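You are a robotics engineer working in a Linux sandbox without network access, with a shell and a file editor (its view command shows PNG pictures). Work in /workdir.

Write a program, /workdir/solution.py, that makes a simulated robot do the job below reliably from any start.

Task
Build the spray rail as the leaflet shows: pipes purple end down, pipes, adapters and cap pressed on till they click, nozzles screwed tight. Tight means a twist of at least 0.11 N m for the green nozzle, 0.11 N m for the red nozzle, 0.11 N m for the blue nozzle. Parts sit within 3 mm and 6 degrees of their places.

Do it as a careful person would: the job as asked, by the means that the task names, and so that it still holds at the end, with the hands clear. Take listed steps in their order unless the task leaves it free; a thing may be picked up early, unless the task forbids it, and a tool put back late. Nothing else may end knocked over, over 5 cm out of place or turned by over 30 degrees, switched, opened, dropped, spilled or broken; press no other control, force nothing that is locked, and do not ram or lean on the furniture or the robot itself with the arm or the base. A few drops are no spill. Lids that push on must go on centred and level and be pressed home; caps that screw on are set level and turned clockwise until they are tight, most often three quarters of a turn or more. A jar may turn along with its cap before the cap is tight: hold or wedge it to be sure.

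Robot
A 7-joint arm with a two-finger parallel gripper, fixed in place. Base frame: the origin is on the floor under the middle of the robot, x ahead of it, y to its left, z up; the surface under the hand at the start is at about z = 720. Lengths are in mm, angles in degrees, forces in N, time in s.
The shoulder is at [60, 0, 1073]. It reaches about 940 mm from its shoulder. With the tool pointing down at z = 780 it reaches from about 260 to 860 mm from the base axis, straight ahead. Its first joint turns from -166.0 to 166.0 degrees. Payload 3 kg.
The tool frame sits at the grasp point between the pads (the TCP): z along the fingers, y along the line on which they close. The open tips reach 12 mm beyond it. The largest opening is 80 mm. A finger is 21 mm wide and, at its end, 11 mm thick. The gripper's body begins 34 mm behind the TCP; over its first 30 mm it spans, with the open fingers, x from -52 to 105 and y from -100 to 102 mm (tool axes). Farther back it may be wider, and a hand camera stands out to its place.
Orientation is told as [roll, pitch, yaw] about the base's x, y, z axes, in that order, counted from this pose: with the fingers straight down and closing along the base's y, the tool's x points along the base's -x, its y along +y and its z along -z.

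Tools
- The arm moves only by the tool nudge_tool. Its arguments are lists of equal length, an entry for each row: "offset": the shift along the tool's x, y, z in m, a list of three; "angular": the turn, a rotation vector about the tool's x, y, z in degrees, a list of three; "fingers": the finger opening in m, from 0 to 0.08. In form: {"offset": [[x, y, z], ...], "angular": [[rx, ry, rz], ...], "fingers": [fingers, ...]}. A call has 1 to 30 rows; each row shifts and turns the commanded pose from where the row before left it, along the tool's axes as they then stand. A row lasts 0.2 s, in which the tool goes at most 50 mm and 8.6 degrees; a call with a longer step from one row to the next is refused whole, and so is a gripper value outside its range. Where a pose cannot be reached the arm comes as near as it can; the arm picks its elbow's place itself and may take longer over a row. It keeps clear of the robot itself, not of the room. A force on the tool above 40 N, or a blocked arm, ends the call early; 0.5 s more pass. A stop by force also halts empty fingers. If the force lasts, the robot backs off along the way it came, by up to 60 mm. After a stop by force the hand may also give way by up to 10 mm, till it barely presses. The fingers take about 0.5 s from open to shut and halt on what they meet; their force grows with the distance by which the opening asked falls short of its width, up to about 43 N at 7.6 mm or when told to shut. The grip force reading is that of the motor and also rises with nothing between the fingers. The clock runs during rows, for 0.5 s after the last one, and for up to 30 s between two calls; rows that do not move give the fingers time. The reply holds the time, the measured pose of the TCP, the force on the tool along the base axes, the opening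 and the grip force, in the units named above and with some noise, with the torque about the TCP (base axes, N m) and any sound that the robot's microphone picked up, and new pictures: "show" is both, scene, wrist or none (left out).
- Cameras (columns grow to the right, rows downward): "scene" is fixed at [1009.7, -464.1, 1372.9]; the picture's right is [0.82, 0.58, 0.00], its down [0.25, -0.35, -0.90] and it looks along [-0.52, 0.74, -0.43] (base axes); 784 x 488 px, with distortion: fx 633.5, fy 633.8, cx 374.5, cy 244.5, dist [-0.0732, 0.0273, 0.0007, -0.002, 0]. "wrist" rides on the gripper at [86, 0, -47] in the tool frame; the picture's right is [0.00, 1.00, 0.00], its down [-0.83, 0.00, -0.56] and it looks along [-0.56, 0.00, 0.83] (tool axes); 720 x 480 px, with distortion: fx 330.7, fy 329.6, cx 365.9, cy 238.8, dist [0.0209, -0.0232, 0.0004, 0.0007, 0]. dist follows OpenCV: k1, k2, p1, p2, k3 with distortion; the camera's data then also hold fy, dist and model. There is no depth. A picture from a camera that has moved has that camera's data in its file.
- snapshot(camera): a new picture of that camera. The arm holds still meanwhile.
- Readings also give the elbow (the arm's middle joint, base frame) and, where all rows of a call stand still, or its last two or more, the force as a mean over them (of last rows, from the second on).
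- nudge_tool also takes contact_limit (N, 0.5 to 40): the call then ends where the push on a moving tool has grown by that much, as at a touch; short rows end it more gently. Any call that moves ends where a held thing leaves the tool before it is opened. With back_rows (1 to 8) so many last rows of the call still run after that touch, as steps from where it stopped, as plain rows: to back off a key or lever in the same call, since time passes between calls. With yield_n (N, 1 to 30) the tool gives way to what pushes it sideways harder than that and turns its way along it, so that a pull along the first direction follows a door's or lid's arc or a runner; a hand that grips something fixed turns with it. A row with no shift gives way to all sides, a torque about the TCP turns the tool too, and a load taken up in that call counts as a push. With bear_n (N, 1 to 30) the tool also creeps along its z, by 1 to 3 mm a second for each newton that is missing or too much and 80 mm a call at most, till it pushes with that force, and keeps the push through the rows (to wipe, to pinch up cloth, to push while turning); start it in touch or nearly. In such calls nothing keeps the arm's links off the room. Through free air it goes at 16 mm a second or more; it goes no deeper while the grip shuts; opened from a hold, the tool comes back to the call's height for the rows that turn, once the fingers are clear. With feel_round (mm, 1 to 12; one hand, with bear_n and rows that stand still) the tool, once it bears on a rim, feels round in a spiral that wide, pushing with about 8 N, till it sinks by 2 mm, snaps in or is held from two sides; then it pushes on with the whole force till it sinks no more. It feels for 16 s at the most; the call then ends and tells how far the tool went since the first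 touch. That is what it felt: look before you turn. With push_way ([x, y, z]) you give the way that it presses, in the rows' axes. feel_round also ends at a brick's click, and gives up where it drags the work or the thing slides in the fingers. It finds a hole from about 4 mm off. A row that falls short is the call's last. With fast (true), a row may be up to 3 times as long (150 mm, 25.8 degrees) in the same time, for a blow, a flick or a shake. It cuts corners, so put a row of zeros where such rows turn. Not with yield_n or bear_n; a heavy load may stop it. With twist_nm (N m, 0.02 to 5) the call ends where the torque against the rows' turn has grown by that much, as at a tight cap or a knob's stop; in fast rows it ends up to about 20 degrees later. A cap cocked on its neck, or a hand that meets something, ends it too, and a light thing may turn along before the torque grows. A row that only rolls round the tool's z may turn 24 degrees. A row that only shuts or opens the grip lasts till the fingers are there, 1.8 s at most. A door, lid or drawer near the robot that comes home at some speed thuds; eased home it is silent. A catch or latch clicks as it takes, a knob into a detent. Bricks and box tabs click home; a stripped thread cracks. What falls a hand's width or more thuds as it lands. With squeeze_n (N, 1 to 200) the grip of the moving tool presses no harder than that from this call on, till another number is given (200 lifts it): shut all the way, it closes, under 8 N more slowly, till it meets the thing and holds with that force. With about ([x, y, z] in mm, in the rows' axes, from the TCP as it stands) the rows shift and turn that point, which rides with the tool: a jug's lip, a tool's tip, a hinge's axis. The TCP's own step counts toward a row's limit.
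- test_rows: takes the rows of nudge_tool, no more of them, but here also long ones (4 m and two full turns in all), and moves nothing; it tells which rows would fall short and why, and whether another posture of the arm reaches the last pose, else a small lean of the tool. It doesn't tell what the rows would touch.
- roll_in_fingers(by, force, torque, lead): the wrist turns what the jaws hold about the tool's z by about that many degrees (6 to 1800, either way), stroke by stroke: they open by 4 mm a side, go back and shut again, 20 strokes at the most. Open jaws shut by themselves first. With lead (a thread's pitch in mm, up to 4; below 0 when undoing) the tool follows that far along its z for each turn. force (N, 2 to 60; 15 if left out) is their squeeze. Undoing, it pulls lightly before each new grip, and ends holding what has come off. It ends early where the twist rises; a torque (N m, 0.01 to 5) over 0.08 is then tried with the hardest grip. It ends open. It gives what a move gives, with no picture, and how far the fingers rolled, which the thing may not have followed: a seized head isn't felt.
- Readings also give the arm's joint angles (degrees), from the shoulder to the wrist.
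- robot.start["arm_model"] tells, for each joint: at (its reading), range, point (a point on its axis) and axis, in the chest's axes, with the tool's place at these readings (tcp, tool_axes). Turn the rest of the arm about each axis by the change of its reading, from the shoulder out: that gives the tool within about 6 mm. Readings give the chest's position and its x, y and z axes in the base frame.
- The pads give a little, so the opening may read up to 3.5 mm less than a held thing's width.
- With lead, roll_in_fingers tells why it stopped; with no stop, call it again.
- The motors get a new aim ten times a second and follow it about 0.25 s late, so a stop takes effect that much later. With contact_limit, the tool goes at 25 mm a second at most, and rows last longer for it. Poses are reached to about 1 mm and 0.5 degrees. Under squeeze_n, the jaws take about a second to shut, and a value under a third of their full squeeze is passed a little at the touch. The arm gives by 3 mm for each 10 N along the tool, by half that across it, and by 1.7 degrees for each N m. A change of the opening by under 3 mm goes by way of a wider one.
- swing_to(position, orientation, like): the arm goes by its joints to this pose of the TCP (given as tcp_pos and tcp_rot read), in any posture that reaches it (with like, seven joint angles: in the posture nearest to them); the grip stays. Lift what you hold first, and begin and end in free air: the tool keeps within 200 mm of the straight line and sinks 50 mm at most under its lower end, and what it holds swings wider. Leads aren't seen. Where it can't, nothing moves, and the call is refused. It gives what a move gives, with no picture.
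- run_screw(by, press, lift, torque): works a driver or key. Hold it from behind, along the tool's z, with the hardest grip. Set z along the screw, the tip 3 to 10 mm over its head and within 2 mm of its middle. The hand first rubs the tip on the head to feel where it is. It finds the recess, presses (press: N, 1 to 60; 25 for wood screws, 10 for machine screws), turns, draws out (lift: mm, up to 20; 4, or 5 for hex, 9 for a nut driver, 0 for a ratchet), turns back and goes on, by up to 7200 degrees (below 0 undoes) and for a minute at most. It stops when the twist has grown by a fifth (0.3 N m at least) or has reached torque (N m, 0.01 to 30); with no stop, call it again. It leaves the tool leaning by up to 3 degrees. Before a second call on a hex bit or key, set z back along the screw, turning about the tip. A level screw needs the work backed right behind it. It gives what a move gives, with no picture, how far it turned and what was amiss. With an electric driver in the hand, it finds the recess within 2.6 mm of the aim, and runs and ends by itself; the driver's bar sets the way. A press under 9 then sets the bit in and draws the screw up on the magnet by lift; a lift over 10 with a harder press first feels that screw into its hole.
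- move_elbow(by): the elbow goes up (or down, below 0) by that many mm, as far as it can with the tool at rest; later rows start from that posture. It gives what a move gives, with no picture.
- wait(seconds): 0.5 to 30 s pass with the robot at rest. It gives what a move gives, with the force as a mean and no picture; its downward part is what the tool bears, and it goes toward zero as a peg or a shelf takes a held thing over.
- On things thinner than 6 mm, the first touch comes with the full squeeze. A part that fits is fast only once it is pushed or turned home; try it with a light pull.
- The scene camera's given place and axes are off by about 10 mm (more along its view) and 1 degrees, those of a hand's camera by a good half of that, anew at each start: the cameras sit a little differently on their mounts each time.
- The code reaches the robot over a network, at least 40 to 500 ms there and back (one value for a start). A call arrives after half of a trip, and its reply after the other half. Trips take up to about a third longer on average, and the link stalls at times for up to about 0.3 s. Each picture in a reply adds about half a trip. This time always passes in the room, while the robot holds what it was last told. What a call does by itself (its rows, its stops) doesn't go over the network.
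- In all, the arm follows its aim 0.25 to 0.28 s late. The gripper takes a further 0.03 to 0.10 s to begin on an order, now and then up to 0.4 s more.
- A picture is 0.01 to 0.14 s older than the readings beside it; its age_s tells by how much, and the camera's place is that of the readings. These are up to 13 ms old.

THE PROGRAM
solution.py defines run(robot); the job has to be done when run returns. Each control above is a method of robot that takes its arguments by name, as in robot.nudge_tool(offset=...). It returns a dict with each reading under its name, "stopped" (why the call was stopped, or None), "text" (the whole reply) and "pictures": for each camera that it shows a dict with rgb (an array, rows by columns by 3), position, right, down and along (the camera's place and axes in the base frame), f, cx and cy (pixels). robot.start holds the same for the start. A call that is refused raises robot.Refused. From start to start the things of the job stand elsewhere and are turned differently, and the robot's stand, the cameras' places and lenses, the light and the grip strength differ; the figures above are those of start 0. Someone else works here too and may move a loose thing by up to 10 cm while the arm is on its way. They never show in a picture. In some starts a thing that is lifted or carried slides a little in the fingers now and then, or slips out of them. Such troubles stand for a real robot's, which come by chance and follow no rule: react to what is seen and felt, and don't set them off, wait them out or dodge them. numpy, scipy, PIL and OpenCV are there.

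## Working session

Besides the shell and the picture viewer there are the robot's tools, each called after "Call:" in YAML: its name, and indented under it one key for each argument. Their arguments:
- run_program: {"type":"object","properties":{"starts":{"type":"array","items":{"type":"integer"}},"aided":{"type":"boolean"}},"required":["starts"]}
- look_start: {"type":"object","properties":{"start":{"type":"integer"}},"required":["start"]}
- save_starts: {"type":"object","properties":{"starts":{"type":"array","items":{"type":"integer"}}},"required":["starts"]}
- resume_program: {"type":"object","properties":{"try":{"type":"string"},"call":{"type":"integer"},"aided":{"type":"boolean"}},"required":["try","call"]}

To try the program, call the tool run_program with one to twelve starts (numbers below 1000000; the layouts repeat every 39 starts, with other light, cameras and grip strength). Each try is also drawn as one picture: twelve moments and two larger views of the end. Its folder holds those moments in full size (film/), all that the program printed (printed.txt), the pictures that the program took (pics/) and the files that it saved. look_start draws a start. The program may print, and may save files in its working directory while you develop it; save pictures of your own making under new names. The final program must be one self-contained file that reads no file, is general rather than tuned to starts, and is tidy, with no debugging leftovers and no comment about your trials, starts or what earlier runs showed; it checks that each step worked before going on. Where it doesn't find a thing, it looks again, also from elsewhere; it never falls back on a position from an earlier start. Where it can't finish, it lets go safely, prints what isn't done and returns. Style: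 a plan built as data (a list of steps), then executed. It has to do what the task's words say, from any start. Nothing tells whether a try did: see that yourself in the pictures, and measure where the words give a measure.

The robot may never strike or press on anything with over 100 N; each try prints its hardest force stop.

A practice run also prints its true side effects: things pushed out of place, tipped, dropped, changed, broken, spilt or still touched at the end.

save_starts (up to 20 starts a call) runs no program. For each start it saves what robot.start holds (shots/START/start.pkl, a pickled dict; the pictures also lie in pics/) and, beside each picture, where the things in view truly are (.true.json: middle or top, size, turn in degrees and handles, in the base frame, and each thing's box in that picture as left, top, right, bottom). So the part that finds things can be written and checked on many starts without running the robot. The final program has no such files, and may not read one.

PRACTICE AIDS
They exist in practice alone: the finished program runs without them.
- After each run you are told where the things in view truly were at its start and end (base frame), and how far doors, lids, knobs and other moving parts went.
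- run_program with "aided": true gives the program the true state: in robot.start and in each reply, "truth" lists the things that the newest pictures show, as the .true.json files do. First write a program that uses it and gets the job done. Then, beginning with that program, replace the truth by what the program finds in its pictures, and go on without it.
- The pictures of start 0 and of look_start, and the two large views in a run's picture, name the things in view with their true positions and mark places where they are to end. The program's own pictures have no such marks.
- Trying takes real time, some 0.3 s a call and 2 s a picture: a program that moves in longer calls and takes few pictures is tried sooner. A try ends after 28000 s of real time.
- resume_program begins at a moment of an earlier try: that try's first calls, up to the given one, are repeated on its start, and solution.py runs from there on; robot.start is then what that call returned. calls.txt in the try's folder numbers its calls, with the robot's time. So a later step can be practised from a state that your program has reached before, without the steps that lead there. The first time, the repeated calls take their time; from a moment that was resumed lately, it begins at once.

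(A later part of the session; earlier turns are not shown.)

```bash
cd /workdir; cat src/e_shape.py src/f_fit.py src/g_bench.py
```

```text
# ---------------------------------------------------------------- the parts' shapes

class Shape:
    """A solid of revolution. Its section is a ring of (radius, height, paint of the face that begins there).

    taper is the slope of its axis when it lies on its side.
    """

    def __init__(self, kind, section, taper=0.0):
        self.kind, self.taper = kind, taper
        self.corners = np.array([corner[:2] for corner in section], float)
        self.paints = [corner[2] for corner in section]
        self.radius, self.height = self.corners.max(0)
        solid = np.zeros((5 * int(self.height + 4), 5 * int(self.radius + 3)), np.uint8)
        cv2.fillPoly(solid, [(5 * (self.corners + [0, 2])).round().astype(np.int32)], 1)
        self.solid = cv2.erode(solid, np.ones((3, 3), np.uint8))
        self.faces = list(zip(self.corners, np.roll(self.corners, -1, 0), self.paints))
        self.lowest = -1.0
        angles, samples = np.linspace(0, 2 * np.pi, 14, endpoint=False), []
        for number, (start, end, paint) in enumerate(self.faces):
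            normals = revolve(unit(end - start)[::-1] * [1, -1], angles)
            shares = np.linspace(0, 1, int(min(np.linalg.norm(end - start) / 5, 5)) + 3)[1:-1] if paint else []
            samples += [np.c_[revolve(start + s * (end - start), angles), normals, 0 * angles + number] for s in shares]
        samples = np.vstack(samples)
        self.surface, self.normals, self.face_numbers = samples[:, :3], samples[:, 3:6], samples[:, 6].astype(int)

    def above(self, height):
        """The same shape, hidden up to this height."""
        shape = copy.copy(self)
        shape.lowest = height
        return shape

    def in_sight(self, points, eye):
        """Which of its own points the solid does not hide from the eye."""
        steps = np.geomspace(0.8, np.hypot(self.height, 2 * self.radius), 34)[:, None, None]
        along = points + steps * unit(eye - points)
        rows = (5 * (along[..., 2] + 2)).round().astype(int).clip(0, self.solid.shape[0] - 1)
        columns = (5 * np.hypot(along[..., 0], along[..., 1])).round().astype(int).clip(0, self.solid.shape[1] - 1)
        return ~self.solid[rows, columns].any(0) & (points[:, 2] > self.lowest)

    def outline(self, eye):
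        """Points and directions of the rims and flanks seen from an eye in the shape's own x-z plane."""
        points, directions = [], []
        for start, end, _ in self.faces:
            if start[0] > 0:
                angles = np.linspace(0, 2 * np.pi, int(12 + 1.6 * start[0]), endpoint=False)
                points.append(revolve(start, angles))
                directions.append(revolve([1, 0], angles + np.pi / 2))
            widening, rise = end - start
            if rise > 0:
                grazing = (start[0] + widening / rise * (eye[2] - start[1])) / max(eye[0], 1e-3)
                shares = np.linspace(0, 1, int(min(rise / 2.5, 14)) + 3)[1:-1, None]
                for angle in (np.arccos(grazing), -np.arccos(grazing)) if abs(grazing) < 1 else ():
                    points.append(revolve(start + shares * (end - start), angle))
                    directions.append(revolve(unit(end - start) + 0 * shares, angle))
        points, directions = np.vstack(points), np.vstack(directions)
        seen = self.in_sight(points, eye)
        return points[seen], directions[seen]

    def patches(self, eye):
        """Points on the painted faces that turn towards the eye, with the numbers of these faces."""
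        seen = (self.normals * unit(eye - self.surface)).sum(1) > 0.15
        seen[seen] = self.in_sight(self.surface[seen], eye)
        return self.surface[seen], self.face_numbers[seen]


def revolve(corners, angles):
    radius, height, angles = np.broadcast_arrays(*np.moveaxis(np.asarray(corners, float), -1, 0), angles)
    return np.stack([radius * np.cos(angles), radius * np.sin(angles), height], -1)


def pipe(length):
    return Shape("pipe", [(10.2, 0, None), (13.35, 0, "purple"), (13.35, 24, "white"), (13.35, length, "white"),
                          (10.2, length, "hollow")])


def adapter(paint):
    return Shape("adapter", [(13.4, 0, paint), (15.5, 0, paint), (15.5, 22.6, paint), (7.6, 25.6, paint),
                             (8.7, 42, None), (5.8, 42, "dark"), (5.8, 19, None), (13.4, 19, None)])


def nozzle(paint):
    return Shape("nozzle", [(9.3, 0, paint), (11.7, 0, paint), (11.7, 17.2, paint), (3.6, 17.2, None),
                            (3.6, 20.2, None), (8.8, 20.2, paint), (8.8, 23.4, paint), (2, 23.4, None),
                            (0, 23.4, None), (0, 12, None), (9.3, 12, None)])


SCREEN = Shape("screen", [(0, 0, "yellow"), (5.1, 0, "yellow"), (5.9, 24, "yellow"), (7.8, 24, "yellow"),
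                          (7.8, 26, "yellow"), (4.2, 26, "dark"), (4.2, 2, "dark"), (0, 2, None)], taper=0.11)
CAP = Shape("cap", [(13.4, 0, "white"), (16.5, 0, "pale"), (16.5, 25.1, "white"), (15, 26.7, "white"),
                    (0, 26.7, None), (0, 19, None), (13.4, 19, None)])
SOCKET = Shape("socket", [(13.4, 0, None), (16.7, 0, None), (16.7, 4, "white"), (13.4, 4, "hollow")])


@dataclass
class Pose:
    foot: np.ndarray
    axis: np.ndarray

    def at(self, height):
        return self.foot + height * self.axis

    def in_tool(self, position, axes):
        return Pose((self.foot - position) @ axes, self.axis @ axes)

    def from_tool(self, position, axes):
        return Pose(position + axes @ self.foot, axes @ self.axis)

    @property
    def tilt(self):
        return angle_between(self.axis, UP)

    def facing(self, eye):
        """Axes of the shape whose x-z plane holds the eye, and the eye in these axes."""
        side = unit(np.cross(self.axis, eye - self.foot + 1e-3))
        axes = np.c_[np.cross(side, self.axis), side, self.axis]
        return axes, (eye - self.foot) @ axes


# ---------------------------------------------------------------- matching shapes to pictures

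HUES = {"red": (-4, 16), "green": (-140, 18), "blue": (124, 18), "purple": (57, 16), "yellow": (-80, 9)}
SHADES = {"white": (-0.15, 9), "pale": (-0.5, 9), "charcoal": (-9, 0.0), "hollow": (-9, -0.2), "dark": (-9, -0.6)}


def paint_match(colours, paint, glare=0.0):
    """From 0 to 1, how well colours (logarithms, relative to the table) suit a paint. Glare bleaches a hue."""
    red, green, blue = np.moveaxis(colours, -1, 0)
    chroma = (red - green) + 1j * (blue - green)
    if paint in HUES:
        hue, tolerance = HUES[paint]
        miss = np.angle(chroma * np.exp(-1j * np.radians(hue)), deg=True) / (tolerance + 15 * glare)
        return np.clip((abs(chroma) - 0.08 + 0.06 * glare) / (0.15 - 0.1 * glare), 0, 1) / (1 + miss ** 4)
    low, high = SHADES[paint]
    light = (red + green + blue) / 3
    shade = np.clip(0.5 + np.minimum(light - low, high - light) / 0.3, 0, 1)
    return shade if paint in ("dark", "hollow") else shade * np.clip((0.2 - abs(chroma)) / 0.1, 0, 1)


class Sighting:
    """What a shape at a pose would show in one view."""

    def __init__(self, view, shape, pose, blockers):
        self.view, self.shape, self.pose = view, shape, pose
        self.middle = pose.at(shape.height / 2)
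        sight = self.middle + np.linspace(0, 1, 25)[:, None] * (view.position - self.middle)
        self.blockers = [thing for thing in blockers if thing.distance(sight).min() < shape.height / 2 + shape.radius]
        self.axes, self.eye = pose.facing(view.position)
        local, directions = shape.outline(self.eye)
        points = pose.foot + local @ self.axes.T
        pixels, shown = self.locate(points)
        x, y = unit(view.project(points + 0.3 * directions @ self.axes.T) - pixels)[shown].T
        self.points, self.crossing = points[shown], np.c_[y * y, -2 * x * y, x * x]
        self.at_end = np.abs(local[shown, 2] - shape.height * (self.eye[2] > 0)) < 4
        self.share = shown.sum() / max(len(shown), 1)
        self.scale = view.lens[0, 0] / np.linalg.norm(view.position - self.middle)

    def locate(self, points):
        """The pixels of some points, and which of them the view shows with nothing in the way."""
        pixels = self.view.project(points)
        shown = self.view.shows(pixels)
        sight = points + np.geomspace(3, 200, 22)[:, None, None] * unit(self.view.position - points)
        for thing in self.blockers:
            shown[shown] = thing.distance(sight[:, shown]).min(0) > 0
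        return pixels, shown

    def moved(self, moves):
        """The edge points after each of these moves (a shift, and a small turn about the middle)."""
        return self.points + moves[:, None, :3] + np.cross(np.radians(moves[:, None, 3:]), self.points - self.middle)

    def edge_strengths(self, moves):
        tensor = self.view.sample(self.view.edges, self.view.project(self.moved(moves)))
        across = np.maximum((tensor * self.crossing).sum(-1), 0)
        along = np.maximum(tensor[..., 0] + tensor[..., 2] - across, 0)
        return np.maximum(np.sqrt(across) - np.sqrt(along), 0)

    def edge_match(self):
        """How well the edges are met; the near end and the rest both have to be."""
        strengths = self.edge_strengths(np.zeros((1, 6)))[0]
        groups = [strengths[group].mean() for group in (self.at_end, ~self.at_end) if group.sum() > 5]
        return np.exp(np.mean(np.log(np.add(groups, 0.01)))) if groups else 0.0

    def colours(self):
        """The colours seen on the shape, the glare there, and on which of its faces."""
        points, faces = self.shape.patches(self.eye)
        pixels, shown = self.locate(self.pose.foot + points @ self.axes.T)
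        if not shown.any():
            return np.zeros((0, 3)), np.zeros(0), faces[shown]
        colours, glare = (self.view.sample(image, pixels[shown]) for image in (self.view.colours, self.view.glare))
        return colours, glare, faces[shown]

    def is_sunlit(self):
        around = self.pose.foot + revolve([[[self.shape.radius + 6, 0]], [[self.shape.radius - 2, self.shape.height]]],
                                          np.linspace(0, 2 * np.pi, 16, endpoint=False)) @ self.axes.T
        return self.view.sample(self.view.glare, self.view.project(around)).mean(1).max() > 0.25

    def colour_match(self):
        """How well all faces show their paints; in a patch of sunlight they may all be lighter."""
        colours, glare, faces = self.colours()
        numbers, counts = np.unique(faces, return_counts=True)
        best = 0.0
        for light, trust in [(0.0, 1.0), (0.7, 0.85)][:1 + self.is_sunlit()] if len(faces) else ():
            matches = [paint_match(colours[faces == face] - light, self.shape.paints[face], glare[faces == face]).mean()
                       for face in numbers]
            best = max(best, trust * np.exp(np.average(np.log(np.add(matches, 0.02)), weights=np.minimum(counts, 12))))
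        return best


class Matcher:
    """Compares shapes with some views, in which known things may stand in the way."""

    def __init__(self, views, blockers=(), least_share=0.25):
        self.views, self.blockers, self.least_share = views, blockers, least_share

    def sightings(self, shape, pose, most=6):
        """Sightings in the few views that show most of the shape and are nearest."""
        axis = pose.at(np.linspace(0, shape.height, 4)[:, None])
        views = [view for view in self.views if view.shows(view.project(axis)).any()]
        seen = [Sighting(view, shape, pose, self.blockers) for view in views]
        seen = [sighting for sighting in seen if sighting.share > self.least_share and len(sighting.points) > 8]
        return sorted(seen, key=lambda sighting: -sighting.share ** 2 * sighting.scale)[:most]

    def likeness(self, shape, pose):
        """From 0 to 1, how well the views that show most of it bear out a shape at a pose."""
        seen = self.sightings(shape, pose)
        if not seen:
            return 0.0
        most = max(sighting.share for sighting in seen)
        scores = sorted(s.edge_match() * s.colour_match() for s in seen if s.share > most - 0.1)
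        return np.sqrt(most) * np.mean(scores[int(0.35 * len(scores)):])

    def lightness(self, shape, pose):
        """How light the outside of a shape looks, leaving aside where it shines."""
        seen = [sighting.colours() for sighting in self.sightings(shape, pose)]
        lights = [light for colours, _, faces in seen for light in colours[faces < 4].mean(1)]
        return np.percentile(lights, 20) if lights else 0.0

    def fit(self, shape, pose, ways, rounds=3):
        """Slides and turns a pose along the given freedoms until its edges lie on those of the pictures."""
        seen, move = self.sightings(shape, pose), np.zeros(6)
        for index in range(rounds if seen else 0):
            if index == 2:
                seen, move = self.sightings(shape, pose) or seen, np.zeros(6)
            best = seen[0]
            pixels = best.scale * np.linalg.norm(best.moved(ways) - best.points, axis=-1).mean(1)
            steps = np.ceil(np.maximum(pixels / 2.5, 1 + (len(ways) < 4)))
            while np.prod(2 * steps + 1) * len(seen) > 10000:
                steps[steps.argmax()] -= 1
            ticks = [np.linspace(-1, 1, 2 * int(count) + 1) for count in steps]
            moves = move + np.stack(np.meshgrid(*ticks), -1).reshape(-1, len(ways)) @ ways
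            move = moves[np.argmax(sum(s.share ** 2 * s.scale * s.edge_strengths(moves).mean(1) for s in seen))]
            axis = turn(move[3:]) @ best.pose.axis
            pose = Pose(best.middle + move[:3] - shape.height / 2 * axis, axis)
            ways = ways * 0.7 / steps[:, None]
        return pose


def freedoms(shifts=(), turns=(), lever=np.zeros(3)):
    """The ways a pose may be wrong, each as far as it is to be searched. lever leads from the pivot to the middle."""
    turning = [[*np.cross(np.radians(vector), lever), *vector] for vector in turns]
    return np.array([[*shift, 0, 0, 0] for shift in shifts] + turning, float)


def level_freedoms(size):
    return freedoms(size * np.eye(3)[:2])


# ---------------------------------------------------------------- what stands fixed on the bench

LEAFLET_WIDTH, LEAFLET_TOP_Z, LEAFLET_SLANT = 420.0, 985.0, 27.0


def measure_rail(views, rough):
    """The rail's frame from its four sockets, which may lie one place to either side of the rough frame's."""
    matcher, rims, scores = Matcher(views), [], []
    for u in np.arange(-225, 226, 90):
        pose = matcher.fit(SOCKET, Pose(rough.point(u, 0, SOCKET_RIM_Z - SOCKET.height), UP), level_freedoms(16))
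        rims.append(pose.foot)
        scores.append(matcher.likeness(SOCKET, pose))
    first = np.argmax([min(scores[i:i + 4]) for i in range(3)])
    rims = np.array(rims[first:first + 4])
    rail = Frame(rims.mean(0), bearing(np.array(SOCKET_OFFSETS) @ rims))
    if min(scores[first:first + 4]) < 0.15 or np.abs(rail.point(SOCKET_OFFSETS, 0) - rims)[:, :2].max() > 2.5:
        raise Trouble("the rail's four sockets are not in view")
    return rail


def tableness(colours):
    red, green, blue = np.moveaxis(colours, -1, 0)
    return (np.hypot(red - green, blue - green) < 0.055) & (green > -0.5) | (green > 0.4)


def socket_places(views, rail):
    """The middles of the sockets' floors, counted from the brass inlet."""
    brass = [seen_as(views, rail.point(side * np.arange(178, 200, 3), 0, 765), woodiness).mean() for side in (-1, 1)]
    return rail.point(SOCKET_OFFSETS if brass[0] > brass[1] else SOCKET_OFFSETS[::-1], 0, SOCKET_FLOOR_Z)


@dataclass
class Obstacle:
    """A box of these half sizes whose x-y section is grown by a radius; so also a cylinder along its z."""
    middle: np.ndarray
    axes: np.ndarray
    half: tuple
    radius: float = 0.0
    firm: bool = False

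    @property
    def top(self):
        return self.middle[2] + np.abs(self.axes[2]) @ self.half + self.radius * np.hypot(*self.axes[2, :2])

    def distance(self, points):
        beyond = np.abs((points - self.middle) @ self.axes) - self.half
        x, y, z = beyond[..., 0], beyond[..., 1], beyond[..., 2]
        side = np.hypot(np.maximum(x, 0), np.maximum(y, 0)) + np.minimum(np.maximum(x, y), 0) - self.radius
        return np.hypot(np.maximum(side, 0), np.maximum(z, 0)) + np.minimum(np.maximum(side, z), 0)


def slab(frame, half_u, half_v, top, u=0.0, v=0.0):
    return Obstacle(frame.point(u, v, top - 500), frame.axes, (half_u, half_v, 500))


def cylinder(pose, radius, height):
    return Obstacle(pose.at(height / 2), turn(shortest_turn(UP, pose.axis + 1e-6)), (0, 0, height / 2), radius)


def best_run(values):
    """The first and last index of the stretch with the greatest sum."""
    sums = np.r_[0, np.cumsum(values)]
    last = np.argmax(sums - np.minimum.accumulate(sums))
    return np.array([np.argmin(sums[:last + 1]), last])


def find_leaflet(points, rail):
    """The slanted sheet behind the rail, from the points that were seen above the table."""
    u, v = rail.local(points)
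    points = points[(points[:, 2] > TABLE_Z + 15) & (v > 70) & (v < 400) & (np.abs(u) < 400)]
    best = []
    for yaw in np.arange(-25, 25.1, 0.5):
        axes = turn((rail.angle + yaw) * UP) @ turn([-LEAFLET_SLANT, 0, 0])
        depth = points @ axes[:, 1]
        close = np.abs(depth - depth[:, None]) < 3
        if len(points) and close.sum(1).max() > len(best):
            best, best_axes = points[close[close.sum(1).argmax()]], axes
    if len(best) < 15:
        raise Trouble("the leaflet is not in view")
    across = np.sort(best @ best_axes[:, 0])[[0, -1]]
    middle = best_axes @ [across.mean(), np.median(best @ best_axes[:, 1]) + 60, best.mean(0) @ best_axes[:, 2]]
    top_z = LEAFLET_TOP_Z - 60 * np.sin(np.radians(LEAFLET_SLANT))
    middle = middle + best_axes[:, 2] * (top_z - middle[2]) / best_axes[2, 2]
    half_width = max(LEAFLET_WIDTH - np.ptp(across) / 2, np.ptp(across) / 2)
    return Obstacle(middle - 200 * best_axes[:, 2], best_axes, (half_width, 60, 200))


def find_boards(views, rail, limits):
    """The loose wooden boards: their flat tops, and the rows of pegs or cups on them."""
    step = 2.0
    grid = rail.grid(*limits, step, TABLE_Z + 9)
    u, v = rail.local(grid)
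    wood = (seen_as(views, grid, woodiness) > 0.5) & ((np.abs(u) > 198) | (np.abs(v) > 60))
    wood = cv2.morphologyEx(wood.astype(np.uint8), cv2.MORPH_CLOSE, np.ones((3, 3)))
    count, labels = cv2.connectedComponents(cv2.morphologyEx(wood, cv2.MORPH_OPEN, np.ones((4, 4))))
    flats, rows = [], []
    for label in range(1, count):
        middle, sides, angle = cv2.minAreaRect(grid[labels == label][:, :2].astype(np.float32))
        if max(sides) > 110 and min(sides) < 80:
            frame = Frame(at_height(middle, 0), angle + 90 * (sides[1] > sides[0]))
            half, top, peg_top = (max(sides) / 2 + 2, 730, 747) if max(sides) > 185 else (max(sides) / 2 + 2, 728, 738)
            flats.append(slab(frame, half, min(sides) / 2 + 1, top))
            rows.append(slab(frame, half - 16, 11, peg_top))
    return flats, rows


class Bench:
    """The rail, the table's extent and everything on it that is no part of the job."""

    def __init__(self, views, rough_rail, points):
        self.rail = rail = measure_rail(views, rough_rail)
        self.sockets = socket_places(views, rail)
        table = seen_as(views, rail.grid((-800, 800), (-480, 600), 4, TABLE_Z), tableness) - 0.5
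        first, last = best_run(table[50:140].mean(0))
        self.limits = (4.0 * np.array([first, last]) - 800, 4.0 * best_run(table[:, first:last].mean(1)) - 480)
        (left, right), (_, back) = self.limits
        flats, pegs = find_boards(views, rail, self.limits)
        self.flats = flats + [slab(rail, 190, 42, RAIL_BOARD_Z)]
        self.walls = [slab(rail, 200, 900, 1400, u=left - 200), slab(rail, 200, 900, 1400, u=right + 300),
                      slab(rail, 900, 200, 1400, v=back + 200), find_leaflet(points, rail)]
        downstream = unit(self.sockets[3] - self.sockets[0])
        self.manifold = [cylinder(Pose(at_height(self.sockets[0] - 72 * downstream, 761), downstream), 19, 388)]
        self.manifold += [cylinder(Pose(floor, UP), 17, SOCKET_RIM_Z - SOCKET_FLOOR_Z) for floor in self.sockets]
        self.manifold = [replace(piece, firm=True) for piece in self.manifold]
        self.rail_body = self.manifold + self.flats[-1:]
        clamps = [slab(rail, 10, 34, 744, u=u) for u in (-90, 90)]
        table_top = slab(rail, 2000, 2000, TABLE_Z)
        self.obstacles = self.flats + pegs + self.walls + self.manifold + clamps + [table_top]

    def floors_near(self, point):
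        """The heights that a thing seen near this point may rest on."""
        distances = [flat.distance(at_height(point, TABLE_Z - 100)) for flat in self.flats]
        tops = [flat.top for flat, distance in zip(self.flats, distances) if distance < 10]
        return tops + [TABLE_Z] * bool(min(distances) > -8)
```

```bash
cd /workdir; cat src/d_calib.py src/h_parts.py src/j_plan.py
```

```text
# ---------------------------------------------------------------- the hand camera's mount

def features(view):
    """Sight lines, descriptions and sizes of the corners and spots in a picture."""
    grey = cv2.cvtColor(view.rgb, cv2.COLOR_RGB2GRAY)
    finder = cv2.SIFT_create(1500, contrastThreshold=0.015, enable_precise_upscale=True)
    spots, looks = finder.detectAndCompute(grey, view.usable)
    if len(spots) < 2:
        raise Trouble("the hand's camera shows nothing")
    return (view.rays([spot.pt for spot in spots]), np.sqrt(looks / looks.sum(1, keepdims=True)),
            np.array([spot.size for spot in spots]))


class Matches:
    """Spots that show in two pictures each."""

    def __init__(self, views):
        found = [features(view) for view in views]
        pairs = []
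        for i, j in zip(*np.triu_indices(len(views), 1)):
            if np.linalg.norm(views[i].position - views[j].position) > 40:
                likeness = found[i][1] @ found[j][1].T
                other, (second, best) = likeness.argmax(1), np.sort(likeness, 1)[:, -2:].T
                mutual = likeness.argmax(0)[other] == np.arange(len(other))
                for k in np.nonzero(mutual & (1 - best < 0.7 * (1 - second)))[0]:
                    pairs.append([i, j, *found[i][0][k], *found[j][0][other[k]], found[i][2][k]])
        if len(pairs) < 100:
            raise Trouble("the pictures have too little in common to calibrate the camera")
        pairs = np.array(pairs)
        self.index = pairs[:, :2].astype(int).T
        self.rays = np.stack([pairs[:, 2:5], pairs[:, 5:8]])
        self.weight = views[0].lens[0, 0] / np.hypot(1, pairs[:, 8] / 6)
        self.axes = np.array([view.axes for view in views])
        self.positions = np.array([view.position for view in views])

    def sight_lines(self, mount_error):
        axes = (self.axes @ turn(mount_error[3:]))[self.index]
        origins = (self.positions + self.axes @ mount_error[:3])[self.index]
        return origins, np.einsum("snij,snj->sni", axes, self.rays), axes

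    def misses(self, mount_error):
        """By how many pixels each pair of sight lines fails to meet."""
        origins, rays, axes = self.sight_lines(mount_error)
        normals = np.cross(origins[1] - origins[0], rays[::-1])
        slopes = np.einsum("snij,sni->snj", axes, normals)[..., :2]
        return self.weight * (rays[0] * normals[0]).sum(1) / np.sqrt((slopes ** 2).sum((0, 2)) + 1e-9)

    def mount_error(self):
        error = np.zeros(6)
        for tolerance in (4, 1.5, 0.5, 0.3):
            error = least_squares(self.misses, error, loss="cauchy", f_scale=tolerance).x
        return error

    def points(self, mount_error):
        """Where the sight lines meet, for the pairs that agree."""
        origins, rays, _ = self.sight_lines(mount_error)
        rays = unit(rays)
        normal = np.cross(rays[0], rays[1])
        spread = (normal ** 2).sum(1)
        depth = (np.cross(origins[1] - origins[0], rays[1]) * normal).sum(1) / np.maximum(spread, 1e-9)
        good = (np.abs(self.misses(mount_error)) < 0.7) & (spread > 0.03) & (depth > 100)
        return (origins[0] + depth[:, None] * rays[0])[good]


# ---------------------------------------------------------------- finding the parts

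@dataclass(eq=False)
class Part:
    """A loose part has a pose once it is found, and a grip instead while it is held."""
    name: str
    shape: Shape
    paint: str
    pose: Pose = None
    grip: Pose = None
    fitted: bool = False
    lightness: float = None

    def obstacles(self):
        if self.shape.kind == "adapter":
            return [cylinder(self.pose, 16.5, 26), cylinder(self.pose, 9, self.shape.height)]
        return [cylinder(self.pose, self.shape.radius + 0.3, self.shape.height)]

    @property
    def middle(self):
        return self.pose.at(self.shape.height / 2)

    @property
    def top(self):
        return self.pose.at(self.shape.height)


PAINTED_HEIGHT = 12.0
SURE, LIKELY = 0.33, 0.2


def peaks_of(score, grid, bench, least):
    """The places where a map of the bench peaks, the highest first."""
    score = score.astype(np.float32)
    peaks = (score == cv2.dilate(score, np.ones((9, 9)))) & (score > least)
    places = grid[peaks][np.argsort(-score[peaks])]
    free = np.min([thing.distance(places * [1, 1, 0] + 761 * UP) for thing in bench.walls + bench.manifold], 0) > 3
    return places[free]


def spots(views, bench, z, paint):
    """Where the views agree on a patch of this paint at this height."""
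    step = 2.5
    grid = bench.rail.grid(*bench.limits, step, z + 2)
    stricter = {"white": -0.3, "charcoal": 0.3, "dark": 0.3}.get(paint, 0)
    share = seen_as(views, grid, lambda colours: paint_match(colours + stricter, paint))
    contrast = cv2.GaussianBlur(share, (0, 0), 4 / step) - 0.6 * cv2.GaussianBlur(share, (0, 0), 20 / step)
    return peaks_of(contrast, grid, bench, 0.08)


def rings(views, bench, z, radius):
    """Where the views agree on a round edge of this radius at this height."""
    step = 2.0
    grid = bench.rail.grid(*bench.limits, step, z)
    y, x = np.mgrid[-11:12, -11:12] * step
    ring = np.exp(-((np.hypot(x, y) - radius) / 1.5) ** 2 + 2j * np.arctan2(y, x))

    def roundness(colours):
        xx, xy, yy = np.moveaxis(edge_tensor(100 * np.exp(colours)), -1, 0)
        return cv2.filter2D(xx - yy, -1, ring.real) + cv2.filter2D(2 * xy, -1, ring.imag)

    return peaks_of(seen_as(views, grid, roundness) / np.abs(ring).sum(), grid, bench, 0.15)


def rest_freedoms(pose, size):
    """How a part that stands or lies on a level floor can be out of place."""
    return freedoms(size * np.eye(3)[:2], [] if abs(pose.axis[2]) > 0.9 else [min(size, 8) * UP])


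def guesses(matcher, bench, part, posture, taken):
    """Rough poses for a part that stands (1), lies (0) or stands on its head (-1)."""
    shape = part.shape
    marks = [(PAINTED_HEIGHT, spots, part.paint)]
    if shape.kind == "adapter" and posture == 1:
        marks.append((shape.height, spots, "dark"))
    if shape.kind == "cap" and posture:
        marks = [(shape.height * (posture == 1), rings, shape.radius - 0.5)]
    axes = [posture * UP] if posture else [unit(level(angle) + shape.taper * UP) for angle in range(0, 360, 15)]
    for height, finder, feature in marks:
        lying_rise = shape.radius - shape.taper * (shape.height - 2 - height)
        rise = {1: height, 0: lying_rise, -1: shape.height - height}[posture]
        places = finder(matcher.views, bench, TABLE_Z + rise, feature)
        for spot in [spot for spot in places if all(thing.distance(spot) > 1 for thing in taken)][:8]:
            poses = [Pose(at_height(spot, floor + rise) - height * axis, axis)
                     for floor in bench.floors_near(spot) for axis in axes]
            best = Matcher([sighting.view for sighting in matcher.sightings(shape, poses[0], 3)])
            suits = [max([s.colour_match() for s in best.sightings(shape, pose)], default=0) for pose in poses]
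            yield from (pose for pose, suit in zip(poses, suits) if suit > max(0.12, 0.7 * max(suits)))


def share_out(finds, wanted, taken, least):
    """Gives each part its best find, the surest first, with none in a place that is already taken."""
    chosen = {}
    for score, shape, pose in sorted(finds, key=lambda find: -find[0]):
        core = pose.at(np.linspace(4, shape.height - 4, 6)[:, None])
        takers = [part for part in wanted if part.shape is shape and part not in chosen]
        if takers and score > least and all(thing.distance(core).min() > 2 for thing in taken):
            chosen[takers[0]] = (score, pose)
            taken = taken + [cylinder(pose, shape.radius + 1, shape.height)]
    return chosen


def search(views, bench, wanted, taken, least):
    """Looks for parts in some views, and gives a pose to those that it finds with at least this likeness."""
    matcher, finds, chosen = Matcher(views, bench.rail_body + taken), [], {}
    for posture in (1, -1, 0):
        sure = [part for part, (score, _) in chosen.items()
                if score > SURE and (posture == 0 or part.shape.kind == "pipe")]
        known = taken + [cylinder(chosen[part][1], part.shape.radius, part.shape.height) for part in sure]
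        for shape, part in {part.shape: part for part in wanted if part not in sure}.items():
            for guess in guesses(matcher, bench, part, posture, known):
                pose = matcher.fit(shape, guess, rest_freedoms(guess, shape.radius + 5), 2 + (posture == 0))
                finds.append((matcher.likeness(shape, pose) * (1 if posture == 1 else 0.9), shape, pose))
        chosen = share_out(finds, wanted, taken, least)
    for part, (_, pose) in chosen.items():
        ways_up = [matcher.fit(part.shape, way, rest_freedoms(way, 1.5))
                   for way in (pose, Pose(pose.at(part.shape.height), -pose.axis))]
        part.pose = max(ways_up, key=lambda way: matcher.likeness(part.shape, way) * (1 + 0.05 * way.axis[2]))
        part.lightness = matcher.lightness(part.shape, part.pose)


# ---------------------------------------------------------------- choosing grips

BODY_BLOCKS = [(-27, 27, -100, 102, -60, -34), (-32, 32, -100, 102, -110, -60), (-55, -28, -16, 16, -86, -45),
               (74, 109, -13, 13, -86, -49), (30, 80, -10, 10, -100, -70)]
# Balls (x, y, z, radius): the bulges of the gripper's housing, its plug, the flange's side arm and the wrist.
BODY_BALLS = np.array([(0, 56, -78.5, 55), (0, -54, -84, 53.5), (0, -80, -112, 16), (40, 40, -132, 32),
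                       (58, 58, -132, 28), *[(0, 0, z, 56) for z in range(-115, -290, -25)]])
# Balls (to the left of the wrist, back towards the elbow, radius) round the forearm.
FOREARM_BALLS = np.array([(-5, 0, 66), (40, 0, 66), (85, 0, 66), (85, 70, 55), (55, 150, 60), (0, 230, 70)])
ELBOW_SWINGS = np.array([-1, 0, 1])
BODY = np.vstack([block_points(block, 9 - block[5] / 8) for block in BODY_BLOCKS] + [BODY_BALLS[:, :3]])
FINGER = np.vstack([block_points(block, 7) for block in FINGER_BLOCKS])
MARGINS = np.r_[np.full(2 * len(FINGER), 1.5), np.full(len(BODY) - len(BODY_BALLS), 3.5), BODY_BALLS[:, 3] + 3.5,
                np.tile(FOREARM_BALLS[:, 2] + 3.5, len(ELBOW_SWINGS))]
# If need be, the hand goes this much nearer to things that cannot be knocked over.
FIRM_ALLOWANCE = 3.0
WIDTHS = {"pipe": 26.7, "adapter": 33.4, "cap": 33.4, "nozzle": 25.0, "screen": 16.0}


def forearm_points(position, axes):
    """The middles of the forearm's balls, with the elbow up or to either side. A straight wrist swings more."""
    along, forearm = axes[:, 2], position - SHOULDER
    for _ in range(3):
        left = unit(np.cross(forearm, along))
        wrist = position - 210 * along - 88 * np.cross(along, left)
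        reach = wrist - SHOULDER
        length = np.linalg.norm(reach)
        bend = np.radians(forearm_slant(length))
        forearm = np.cos(bend) * reach / length - np.sin(bend) * unit(UP - reach * reach[2] / length ** 2)
    balls = wrist + FOREARM_BALLS[:, :2] @ [left, -forearm] - position
    swing = max(22, 58 - 2 * angle_between(forearm, along))
    return position + np.vstack(balls @ turn(np.outer(swing * ELBOW_SWINGS, along)))


def hand_points(position, axes, opening):
    """Points on the fingers, the gripper's body and the forearm; each needs its margin of room."""
    finger = FINGER + [0, opening / 2, 0]
    gripper = position + np.vstack([finger, finger * [1, -1, 1], BODY]) @ axes.T
    return np.vstack([gripper, forearm_points(position, axes)])


def room(position, axes, obstacles, opening=80):
    """How much more room the hand has among some obstacles than it needs."""
    points = hand_points(position, axes, opening)
    return min([(thing.distance(points) - MARGINS).min() for thing in obstacles] + [100])


def tool_pose(held, target, spin):
    """The tool pose that puts a held part at a target pose, turned by spin about the part's axis."""
    def frame(axis, side):
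        side = unit(side - (side @ axis) * axis)
        return np.c_[np.cross(side, axis), side, axis]

    side = np.cross(UP, target.axis) if abs(target.axis[2]) < 0.999 else np.array([0.0, 1.0, 0.0])
    axes = turn(spin * target.axis) @ frame(target.axis, side) @ frame(held.axis, np.array([0.0, 1.0, 0.0])).T
    return target.foot - axes @ held.foot, axes


def realign(axes, held, target):
    """The tool pose nearest to these axes that puts a held part at a target pose."""
    axes = turn(shortest_turn(axes @ held.axis, target.axis)) @ axes
    return target.foot - axes @ held.foot, axes


@dataclass
class Stance:
    """A pose of the hand at a part, with the opening that it has room for and how awkward it is."""
    cost: float
    position: np.ndarray
    axes: np.ndarray
    opening: float


def stances(held, target, width, obstacles, lift, most_lean=70):
    """The poses, best first, in which the hand could hold a part at a target pose and lift it from there."""
    poses = [tool_pose(held, target, spin) for spin in range(0, 360, 10)]
    poses = [(position, axes, min(reach_margin(position, axes), reach_margin(position + lift * UP, axes)))
             for position, axes in poses if lean_of(axes) <= most_lean and abs(axes[2, 1]) < 0.45]
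    poses = [pose for pose in poses if pose[2] >= 0]
    obstacles, found = [thing for thing in obstacles if thing.distance(target.foot + 130 * UP) < 330], []
    for slack in (16, 9):
        if not poses:
            break
        points = np.array([hand_points(position, axes, width + slack) for position, axes, _ in poses])
        spares = np.array([(thing.distance(points) - MARGINS).min(1) for thing in obstacles]).T
        least = (spares + [FIRM_ALLOWANCE * thing.firm for thing in obstacles]).min(1)
        for (position, axes, reach), spare, tightest in zip(poses, spares, least):
            if tightest >= 0:
                sight = np.linspace(position + 40 * UP + axes @ CAMERA_MOUNT, target.at(8), 12)[:-1]
                blind = any(thing.distance(sight).min() < 4 for thing in obstacles)
                wrist_turn = abs(heading_and_lean(position, axes)[0] - bearing(position - SHOULDER) - 45)
                crowding = (np.maximum(12 - spare, 0) ** 2).sum() / 10 + 8 * (slack < 16) + 30 * (spare.min() < 0)
                strain = 0.15 * max(40 - reach, 0) + 2 * max(8 - reach, 0)
                cost = crowding + strain + 30 * abs(axes[2, 1]) + 4 * blind + 0.01 * wrist_turn
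                found.append(Stance(cost, position, axes, width + slack))
        poses = [pose for pose, tightest in zip(poses, least) if -4 < tightest < 0]
    return sorted(found, key=lambda stance: stance.cost)


def slant_cost(lean):
    return 0.3 * lean + lean ** 2 / 100


def grips(part):
    """Ways to hold a part as it rests now, the easiest first: their awkwardness, and the part's pose in tool axes."""
    shape, tilt, found = part.shape, part.pose.tilt, []
    lying, inverted = 45 < tilt < 135, tilt >= 135
    for slant in np.r_[-180:180:10, -35:36:10]:
        lean = abs(tilt - abs(slant))
        if lean > 62:
            continue
        axis = np.array([np.sin(np.radians(slant)), 0, -np.cos(np.radians(slant))])
        across = np.array([-axis[2], 0, axis[0]])
        heights = {"pipe": [shape.height - 11, shape.height - 4], "adapter": [20, 25], "cap": [20, 26],
                   "nozzle": [17.5, 22], "screen": [30, 33] if abs(slant) < 35 else [25, 29]}[shape.kind]
        if abs(slant) > 75:
            heights = [9] if inverted or abs(slant) > 115 else [shape.height / 2 if shape.kind == "pipe" else 12]
        offsets = np.sign(slant) * np.array([0, 3.5, 7, 10]) if lying else (0, -4, 4)
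        for order, height in enumerate(heights):
            for offset in offsets:
                cost = slant_cost(lean) + 10 * order + abs(offset) * (0.5 if lying else 2.5)
                found.append((cost, Pose(offset * across - height * axis, axis)))
    return sorted(found, key=lambda grip: grip[0])


def awkwardness(part, obstacles):
    """The cost of the easiest way to pick a part up."""
    least = np.inf
    for cost, grip in grips(part):
        if cost < least:
            picks = stances(grip, part.pose, WIDTHS[part.shape.kind], obstacles, 130)
            least = min([least] + [cost + pick.cost for pick in picks])
    return least


def eased(grip, angle):
    """A grip as if the part stood this much nearer to the line of the fingers."""
    return Pose(grip.foot, turn(angle * unit(shortest_turn(grip.axis, -UP))) @ grip.axis)


def turning_range(position, obstacles, opening):
    """The highest and lowest heading of the widest sweep that the upright hand can make at a place."""
    headings = bearing(position - SHOULDER) + np.arange(-65, 156, 5)
    free = [reach_margin(position, attitude(heading)) > 0 and room(position, attitude(heading), obstacles, opening) > 2
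            for heading in headings]
    first, last = best_run(np.where(free, 1, -100))
    if last - first < 7:
        raise Trouble("there is no room to turn the hand")
    return headings[last - 1], headings[first]
```

```bash
cd /workdir; cat src/k_arm.py src/l_scene.py
```

```text
# ---------------------------------------------------------------- the arm

STILL = np.zeros((2, 3))
SIDEWAYS_GIVE = 0.15


def poses_between(start, end, step):
    """Tool poses from one to another: round the shoulder rather than past it, easing in and out of long moves."""
    def polar(point, axes):
        (heading, lean), around = heading_and_lean(point, axes), bearing(point - SHOULDER)
        return np.r_[around, np.linalg.norm((point - SHOULDER)[:2]), point[2], heading, lean @ turn(around * UP)]

    first, last = polar(*start), polar(*end)
    change = last - first
    length = np.linalg.norm([np.radians(change[0]) * max(first[1], last[1]), change[1], change[2]])
    swaying = abs(change[0]) * np.radians(np.linalg.norm([first[4:], last[4:]]))
    turning = abs(change[3]) + np.linalg.norm(change[4:]) + swaying
    count = int(np.ceil(max(length / step, turning / 8, 1)))
    speeds = np.ones(count) if count < 3 or step < 10 else np.r_[0.5, np.ones(count - 1), 0.5]
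    poses = []
    for share in np.cumsum(speeds) / speeds.sum():
        around, out, z, heading, *lean = first + share * change
        poses.append((at_height(SHOULDER + out * level(around), z), turn(turn(around * UP) @ lean) @ attitude(heading)))
    return poses


def rows_through(poses):
    """The shifts and turns, in tool axes, that lead from each pose to the next."""
    return [(axes.T @ (there - here), turn_vector(axes.T @ next_axes))
            for (here, axes), (there, next_axes) in zip(poses, poses[1:])]


class Arm:
    """Moves the tool to poses in the base frame and keeps the newest readings."""

    def __init__(self, robot):
        self.robot = robot
        self.opening = 80.0
        self.sounds = []
        self.came_apart = False
        self.read(robot.start)

    def read(self, reply):
        self.position = np.array(reply["tcp_pos"], float)
        self.axes = Rotation.from_euler("xyz", reply["tcp_rot"], degrees=True).as_matrix() @ TOOL_DOWN
        self.force = np.array(reply["wrist_force"], float)
        self.twist = reply["moment"][2]
        self.gap = reply["finger_gap"]
        self.joints = reply["joint angles"]
        self.stopped = reply.get("stopped") or ("a link touched something" if "leant on" in reply["text"] else None)
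        self.fell_short = "out of reach" in reply["text"]
        for sound in (line for line in reply["text"].splitlines() if line.startswith("heard")):
            self.sounds.append(sound)
            if "pop" in sound or "snap" in sound:
                self.came_apart = sound.rfind("pop") > sound.rfind("snap")

    def call(self, control, **arguments):
        try:
            self.read(control(**arguments))
        except self.robot.Refused as refusal:
            raise Trouble(f"the robot refused a move ({refusal})") from None

    @property
    def pose(self):
        return self.position, self.axes

    @property
    def heading(self):
        return heading_and_lean(*self.pose)[0]

    def heard(self, *words):
        return any(word in sound for sound in self.sounds for word in words)

    def arguments(self, rows):
        shifts, turns = np.array(rows, float).transpose(1, 0, 2)
        return dict(offset=(shifts / 1000).tolist(), angular=turns.tolist(), fingers=[self.opening / 1000] * len(rows))

    def run_rows(self, rows, **options):
        """Rows are (shift, turn) in tool axes. Tells whether they ran to their end."""
        for first in range(0, len(rows), 30):
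            self.call(self.robot.nudge_tool, **self.arguments(rows[first:first + 30]), **options)
            if self.stopped or self.fell_short:
                return False
        return True

    def set_fingers(self, opening, **options):
        self.opening = float(np.clip(opening, 0, 80))
        self.run_rows([STILL], **options)

    def relief(self):
        """The shift that takes away the present sideways push on the tool."""
        return SIDEWAYS_GIVE * self.force * [1, 1, 0] @ self.axes

    def bear(self, force, rows, **options):
        """Pushes straight down with a force."""
        first = STILL if "feel_round" in options else (self.relief(), STILL[1])
        down = (-UP @ self.axes).tolist()
        return self.run_rows([first] + [STILL] * (rows - 1), bear_n=force, push_way=down, **options)

    def ramp_push(self, force):
        """Changes the downward push in steps, so that the arm's give does not load the work sideways."""
        for level_now in np.linspace(self.force[2], force, int(abs(force - self.force[2]) / 7) + 2)[1:]:
            self.bear(float(np.clip(level_now, 1, 30)), 4, yield_n=2)

    def ease_off(self):
        """Takes the push off again, so that the hand stays put when it opens."""
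        self.ramp_push(1.5)

    def roll(self, angle, step, **options):
        """Turns the tool clockwise about its axis, step degrees a row at most. A pushing tool gives way sideways."""
        count, shift = int(np.ceil(abs(angle) / step)), STILL[0]
        if "bear_n" in options:
            shift, options["yield_n"] = self.relief(), 2
        return self.run_rows([(shift * (row == 0), [0, 0, angle / count]) for row in range(count)], **options)

    def raise_elbow(self):
        if abs(self.joints[2]) > 27:
            self.call(self.robot.move_elbow, by=200)

    def untangle(self):
        """If the wrist or the shoulder has flipped over, rises and swings into the usual posture."""
        if abs(self.joints[2]) < 80 and abs(self.joints[4]) < 115 and self.joints[5] > -12:
            return
        outward = float(bearing(self.position - SHOULDER))
        easy = at_height(SHOULDER + 400 * level(outward), 1120)
        if self.move(at_height(self.position, max(self.position[2], 1000)), step=20):
            self.move(easy, step=20)
        usual = [outward, -25, 0, 140, 0, 70, 0]
        self.call(self.robot.swing_to, position=easy.tolist(), orientation=[0, 0, outward], like=usual)

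    def move(self, position, axes=None, step=40.0, **options):
        poses = poses_between(self.pose, (position, self.axes if axes is None else axes), step)
        return self.run_rows(rows_through([self.pose] + poses), **options)

    def move_freely(self, position, axes=None, step=40.0, **options):
        """A move through free air, which has to arrive."""
        for _ in range(3):
            if self.move(position, axes, step, **options) or (options and np.linalg.norm(self.position - position) < 2):
                return
            if self.stopped:
                raise Trouble(f"the arm was stopped on its way ({self.stopped})")
        if np.linalg.norm(self.position - position) > 8:
            raise Trouble("the arm could not reach a place")

    def settle(self, position, axes, tolerance=0.6, **options):
        """Moves to a pose and corrects what the joints' friction leaves."""
        for _ in range(5):
            self.move_freely(position, axes, 4 if options else 15, **options)
            miss = np.linalg.norm((position - self.position) * [1, 1, 0.6])
            if (miss < tolerance and turn_between(self.axes, axes) < 0.7) or self.stopped:
                break

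    def can_reach(self, *stations):
        """Asks the robot whether it could go through these poses."""
        poses = [self.pose]
        for station in stations:
            leg = poses_between(poses[-1], station, 40)
            poses += leg[::-int(np.ceil(len(leg) / 9))][::-1]
        return "every row is in reach" in self.robot.test_rows(**self.arguments(rows_through(poses)))["text"]

    def picture(self):
        self.call(self.robot.wait, seconds=0.5)
        return View(self.robot.snapshot(camera="wrist")["pictures"]["wrist"], self.pose, self.gap)


# ---------------------------------------------------------------- keeping track of the bench

# Camera places for a survey: u, v, height over the table, heading from the rail's v, tilt from straight down.
SURVEY = [(-230, -290, 330, 0, 20), (-270, -30, 350, -70, 15), (-20, -120, 340, -50, 0), (0, -340, 300, 0, 45),
          (230, -290, 330, 10, 20), (280, -50, 350, 80, 15), (150, 80, 350, 160, 15), (-150, 80, 350, 160, 15),
          (-60, -120, 350, 90, 30), (0, -130, 280, 0, 30)]
LOOKING_Z = 970.0


def raised(position, axes, z):
    """A pose lifted to a height, or as near to it as the arm reaches."""
    while z > position[2] and reach_margin(at_height(position, z), axes) < 0:
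        z -= 5
    return at_height(position, max(z, position[2])), axes


def drawn_in(position, axes, z):
    """A pose brought towards the shoulder, away from the walls, and lifted to a height."""
    outward = (position - SHOULDER) * [1, 1, 0]
    return raised(position - np.clip(np.linalg.norm(outward) - 450, 0, 150) * unit(outward), axes, z)


class Scene:
    """What is known of the bench and of each part, the looking that keeps it true, and the ways across it."""

    def __init__(self, arm, parts):
        self.arm, self.parts = arm, parts
        self.calibration = None
        self.bench = None
        self.poor_views = []

    @property
    def load(self):
        return next((part for part in self.parts if part.grip), None)

    def missing(self):
        return [part for part in self.parts if not part.pose and not part.grip]

    def loose(self):
        return [part for part in self.parts if part.pose and not part.fitted]

    def part_obstacles(self, *without):
        return [thing for part in self.parts if part.pose and part not in without for thing in part.obstacles()]

    def obstacles(self, *without):
        return self.bench.obstacles + self.part_obstacles(*without)

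    def matcher(self, views, *without):
        return Matcher(views, self.bench.rail_body + self.part_obstacles(*without))

    def is_open_way(self, stations, floor, spare):
        """Whether the hand and its load pass everything with some room to spare and stay above a height."""
        obstacles, load = self.obstacles() + [slab(self.bench.rail, 2000, 2000, floor)], self.load
        poses = stations[:1] + [pose for leg in zip(stations, stations[1:]) for pose in poses_between(*leg, 25)]
        for position, axes in poses:
            if room(position, axes, obstacles, self.arm.opening or 35) < spare:
                return False
            if load:
                core = load.grip.from_tool(position, axes).at(np.linspace(0, load.shape.height, 6)[:, None])
                if min(thing.distance(core).min() for thing in obstacles) < load.shape.radius + 8:
                    return False
        return True

    def ways_over(self, position, axes):
        """Ways to above a pose, the best first: higher than any loose part could be; then closer or roundabout."""
        tallest = max([60] + [part.shape.height for part in self.parts if not part.fitted and not part.grip])
        for z in range(800, 1200, 15):
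            yield [raised(*self.arm.pose, z), raised(position, axes, z)], RAIL_BOARD_Z + tallest - 8, 12
        for spare in (12, 5, 0, -FIRM_ALLOWANCE - 1):
            for z in range(1050, 800, -25):
                start, end = raised(*self.arm.pose, z), raised(position, axes, z)
                yield [start, end], TABLE_Z, spare
                yield [start, drawn_in(*start, z), drawn_in(*end, z), end], TABLE_Z, spare

    def go_over(self, position, axes):
        """Rises as far as needed and crosses to above a pose."""
        self.arm.untangle()
        stations = next((way[0] for way in self.ways_over(position, axes) if self.is_open_way(*way)), None)
        if not stations:
            raise Trouble("there is no open way across the bench")
        if stations[0][0][2] > self.arm.position[2] + 1:
            self.arm.move_freely(*stations[0], step=30)
        for station in stations[1:]:
            self.arm.move_freely(*station)
        self.arm.raise_elbow()

    def go_to(self, position, axes):
        self.go_over(position, axes)
        if self.arm.position[2] > position[2] + 8:
            self.arm.move_freely(position, axes, step=25)

    def look(self):
        view = self.arm.picture()
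        return view.correct(*self.calibration) if self.calibration else view

    def look_from(self, camera, heading, tilt):
        """A wrist picture from as near to a viewpoint high over the work as the arm reaches."""
        outward = bearing(camera - SHOULDER)
        heading = outward + np.clip((heading - outward + 135) % 360 - 135, -90, 180)
        easy = at_height(SHOULDER + 480 * level(outward), camera[2])
        for share in np.linspace(0, 1, 21):
            position, axes = camera_pose(camera + share * (easy - camera), heading, tilt)
            position[2] = max(position[2], LOOKING_Z)
            if reach_margin(position, axes) > 5 and (not self.bench or room(position, axes, self.obstacles()) > 15):
                break
        (self.go_to if self.bench else self.arm.move_freely)(position, axes)
        return self.look()

    def survey_views(self, rail, shift=0.0):
        return [self.look_from(rail.point(u + shift, v, TABLE_Z + height), rail.angle + 90 + heading, tilt)
                for u, v, height, heading, tilt in SURVEY]

    def find_rail_roughly(self):
        """Looks where the fixed camera shows the rail, and failing that all round."""
        _, rail = find_rail([View(self.arm.robot.start["pictures"]["scene"])])
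        viewpoints = [(rail.point(0, -60, TABLE_Z + 350), rail.angle + 90)] if rail else []
        viewpoints += [(at_height(480 * level(angle), TABLE_Z + 350), angle) for angle in (60, 30, 0, -30, -60)]
        finds = []
        for camera, heading in viewpoints:
            finds.append(find_rail([self.look_from(camera, heading, 15)]))
            if finds[-1][0] > 0.75:
                break
        _, rail = max(finds, key=lambda find: find[0])
        if not rail:
            raise Trouble("the rail is nowhere in view")
        return rail

    def measure_bench(self, rough):
        """Calibrates the hand's camera and measures the bench, in pictures from round the rail. Gives the pictures."""
        self.calibration = None
        views = self.survey_views(rough)
        matches = Matches(views)
        self.calibration = (matches.mount_error(), np.median([view.cast for view in views], 0))
        views = [view.correct(*self.calibration) for view in views]
        _, rail = find_rail(views)
        if rail and np.linalg.norm(rail.middle - rough.middle) > 60:
            views += self.survey_views(rail)
        self.bench = Bench(views, rail or rough, matches.points(self.calibration[0]))
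        return views

    def survey(self):
        """Measures the bench and finds the parts, looking again from other places if need be."""
        rough = self.find_rail_roughly()
        try:
            views = self.measure_bench(rough)
        except Trouble as trouble:
            print(f"Looking again: {trouble}")
            views = self.measure_bench(Frame(rough.point(50, -30), rough.angle + 8))
        self.search(views)
        if self.missing():
            self.search(self.survey_views(self.bench.rail, 70))

    def search(self, views, least=LIKELY):
        search(views, self.bench, self.missing(), self.part_obstacles(), least)
        twins = [part for part in self.loose() if part.paint == "charcoal"]
        if len(twins) == 2 and twins[0].lightness > twins[1].lightness:
            twins[0].pose, twins[1].pose = twins[1].pose, twins[0].pose
            twins[0].lightness, twins[1].lightness = twins[1].lightness, twins[0].lightness

    def find(self, part, near):
        """Looks for a part from three sides of where it was last, and then all over the bench."""
        part.pose = part.grip = None
        self.arm.opening = 80
        outward = bearing(near - SHOULDER)
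        views = [self.look_from(at_height(near, TABLE_Z + 330) - 110 * level(heading), heading, 12)
                 for heading in outward + np.array([-80, 40, 160])]
        self.search(views, SURE)
        for shift in (0, 70):
            if not part.pose:
                self.search(views + self.survey_views(self.bench.rail, shift))

    def check(self):
        """Takes a picture and follows the loose parts that it shows well. Tells whether all were still there."""
        view, gone = self.look(), []
        poorly_shown = [part for part, camera in self.poor_views if np.linalg.norm(camera - view.position) < 25]
        for part in self.loose():
            matcher = self.matcher([view], part)
            if any(seen.share > 0.7 and seen.scale > 0.8 for seen in matcher.sightings(part.shape, part.pose)):
                pose = matcher.fit(part.shape, part.pose, rest_freedoms(part.pose, 3))
                score = matcher.likeness(part.shape, pose)
                if score < 0.14 and part not in poorly_shown:
                    gone.append((part, part.middle))
                elif score > LIKELY and np.linalg.norm(view.position - pose.foot) < 260:
                    part.pose = pose
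        for part, _ in gone:
            part.pose = None
        for part, place in gone:
            if not part.pose:
                self.find(part, place)
            if part.pose and np.linalg.norm(part.middle - place) < 3:
                self.poor_views.append((part, view.position))
        return not gone

    def free_spots(self, near, part):
        """Places on the table for a part, with room all round and in easy reach, the best first."""
        (left, right), (front, _) = self.bench.limits
        places = self.bench.rail.grid((left + 100, right - 100), (front + 70, 60), 20, TABLE_Z).reshape(-1, 3)
        things = [thing for thing in self.obstacles(part) if thing.top > TABLE_Z + 1]
        space = np.min([thing.distance(places + z * UP) for thing in things for z in (5, 40)], 0)
        stretch = np.abs(np.linalg.norm((places - SHOULDER)[:, :2], axis=1) - 500)
        crowding = np.maximum(130 - space, 0) - 0.1 * np.minimum(space, 250)
        cost = crowding + np.maximum(stretch - 90, 0) + 0.05 * np.linalg.norm(places - near, axis=1)
        spots = []
        for index in np.argsort(cost):
            if space[index] > 45 and all(np.linalg.norm(places[index] - spot) > 90 for spot in spots):
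                spots.append(places[index])
        return spots[:4]
```

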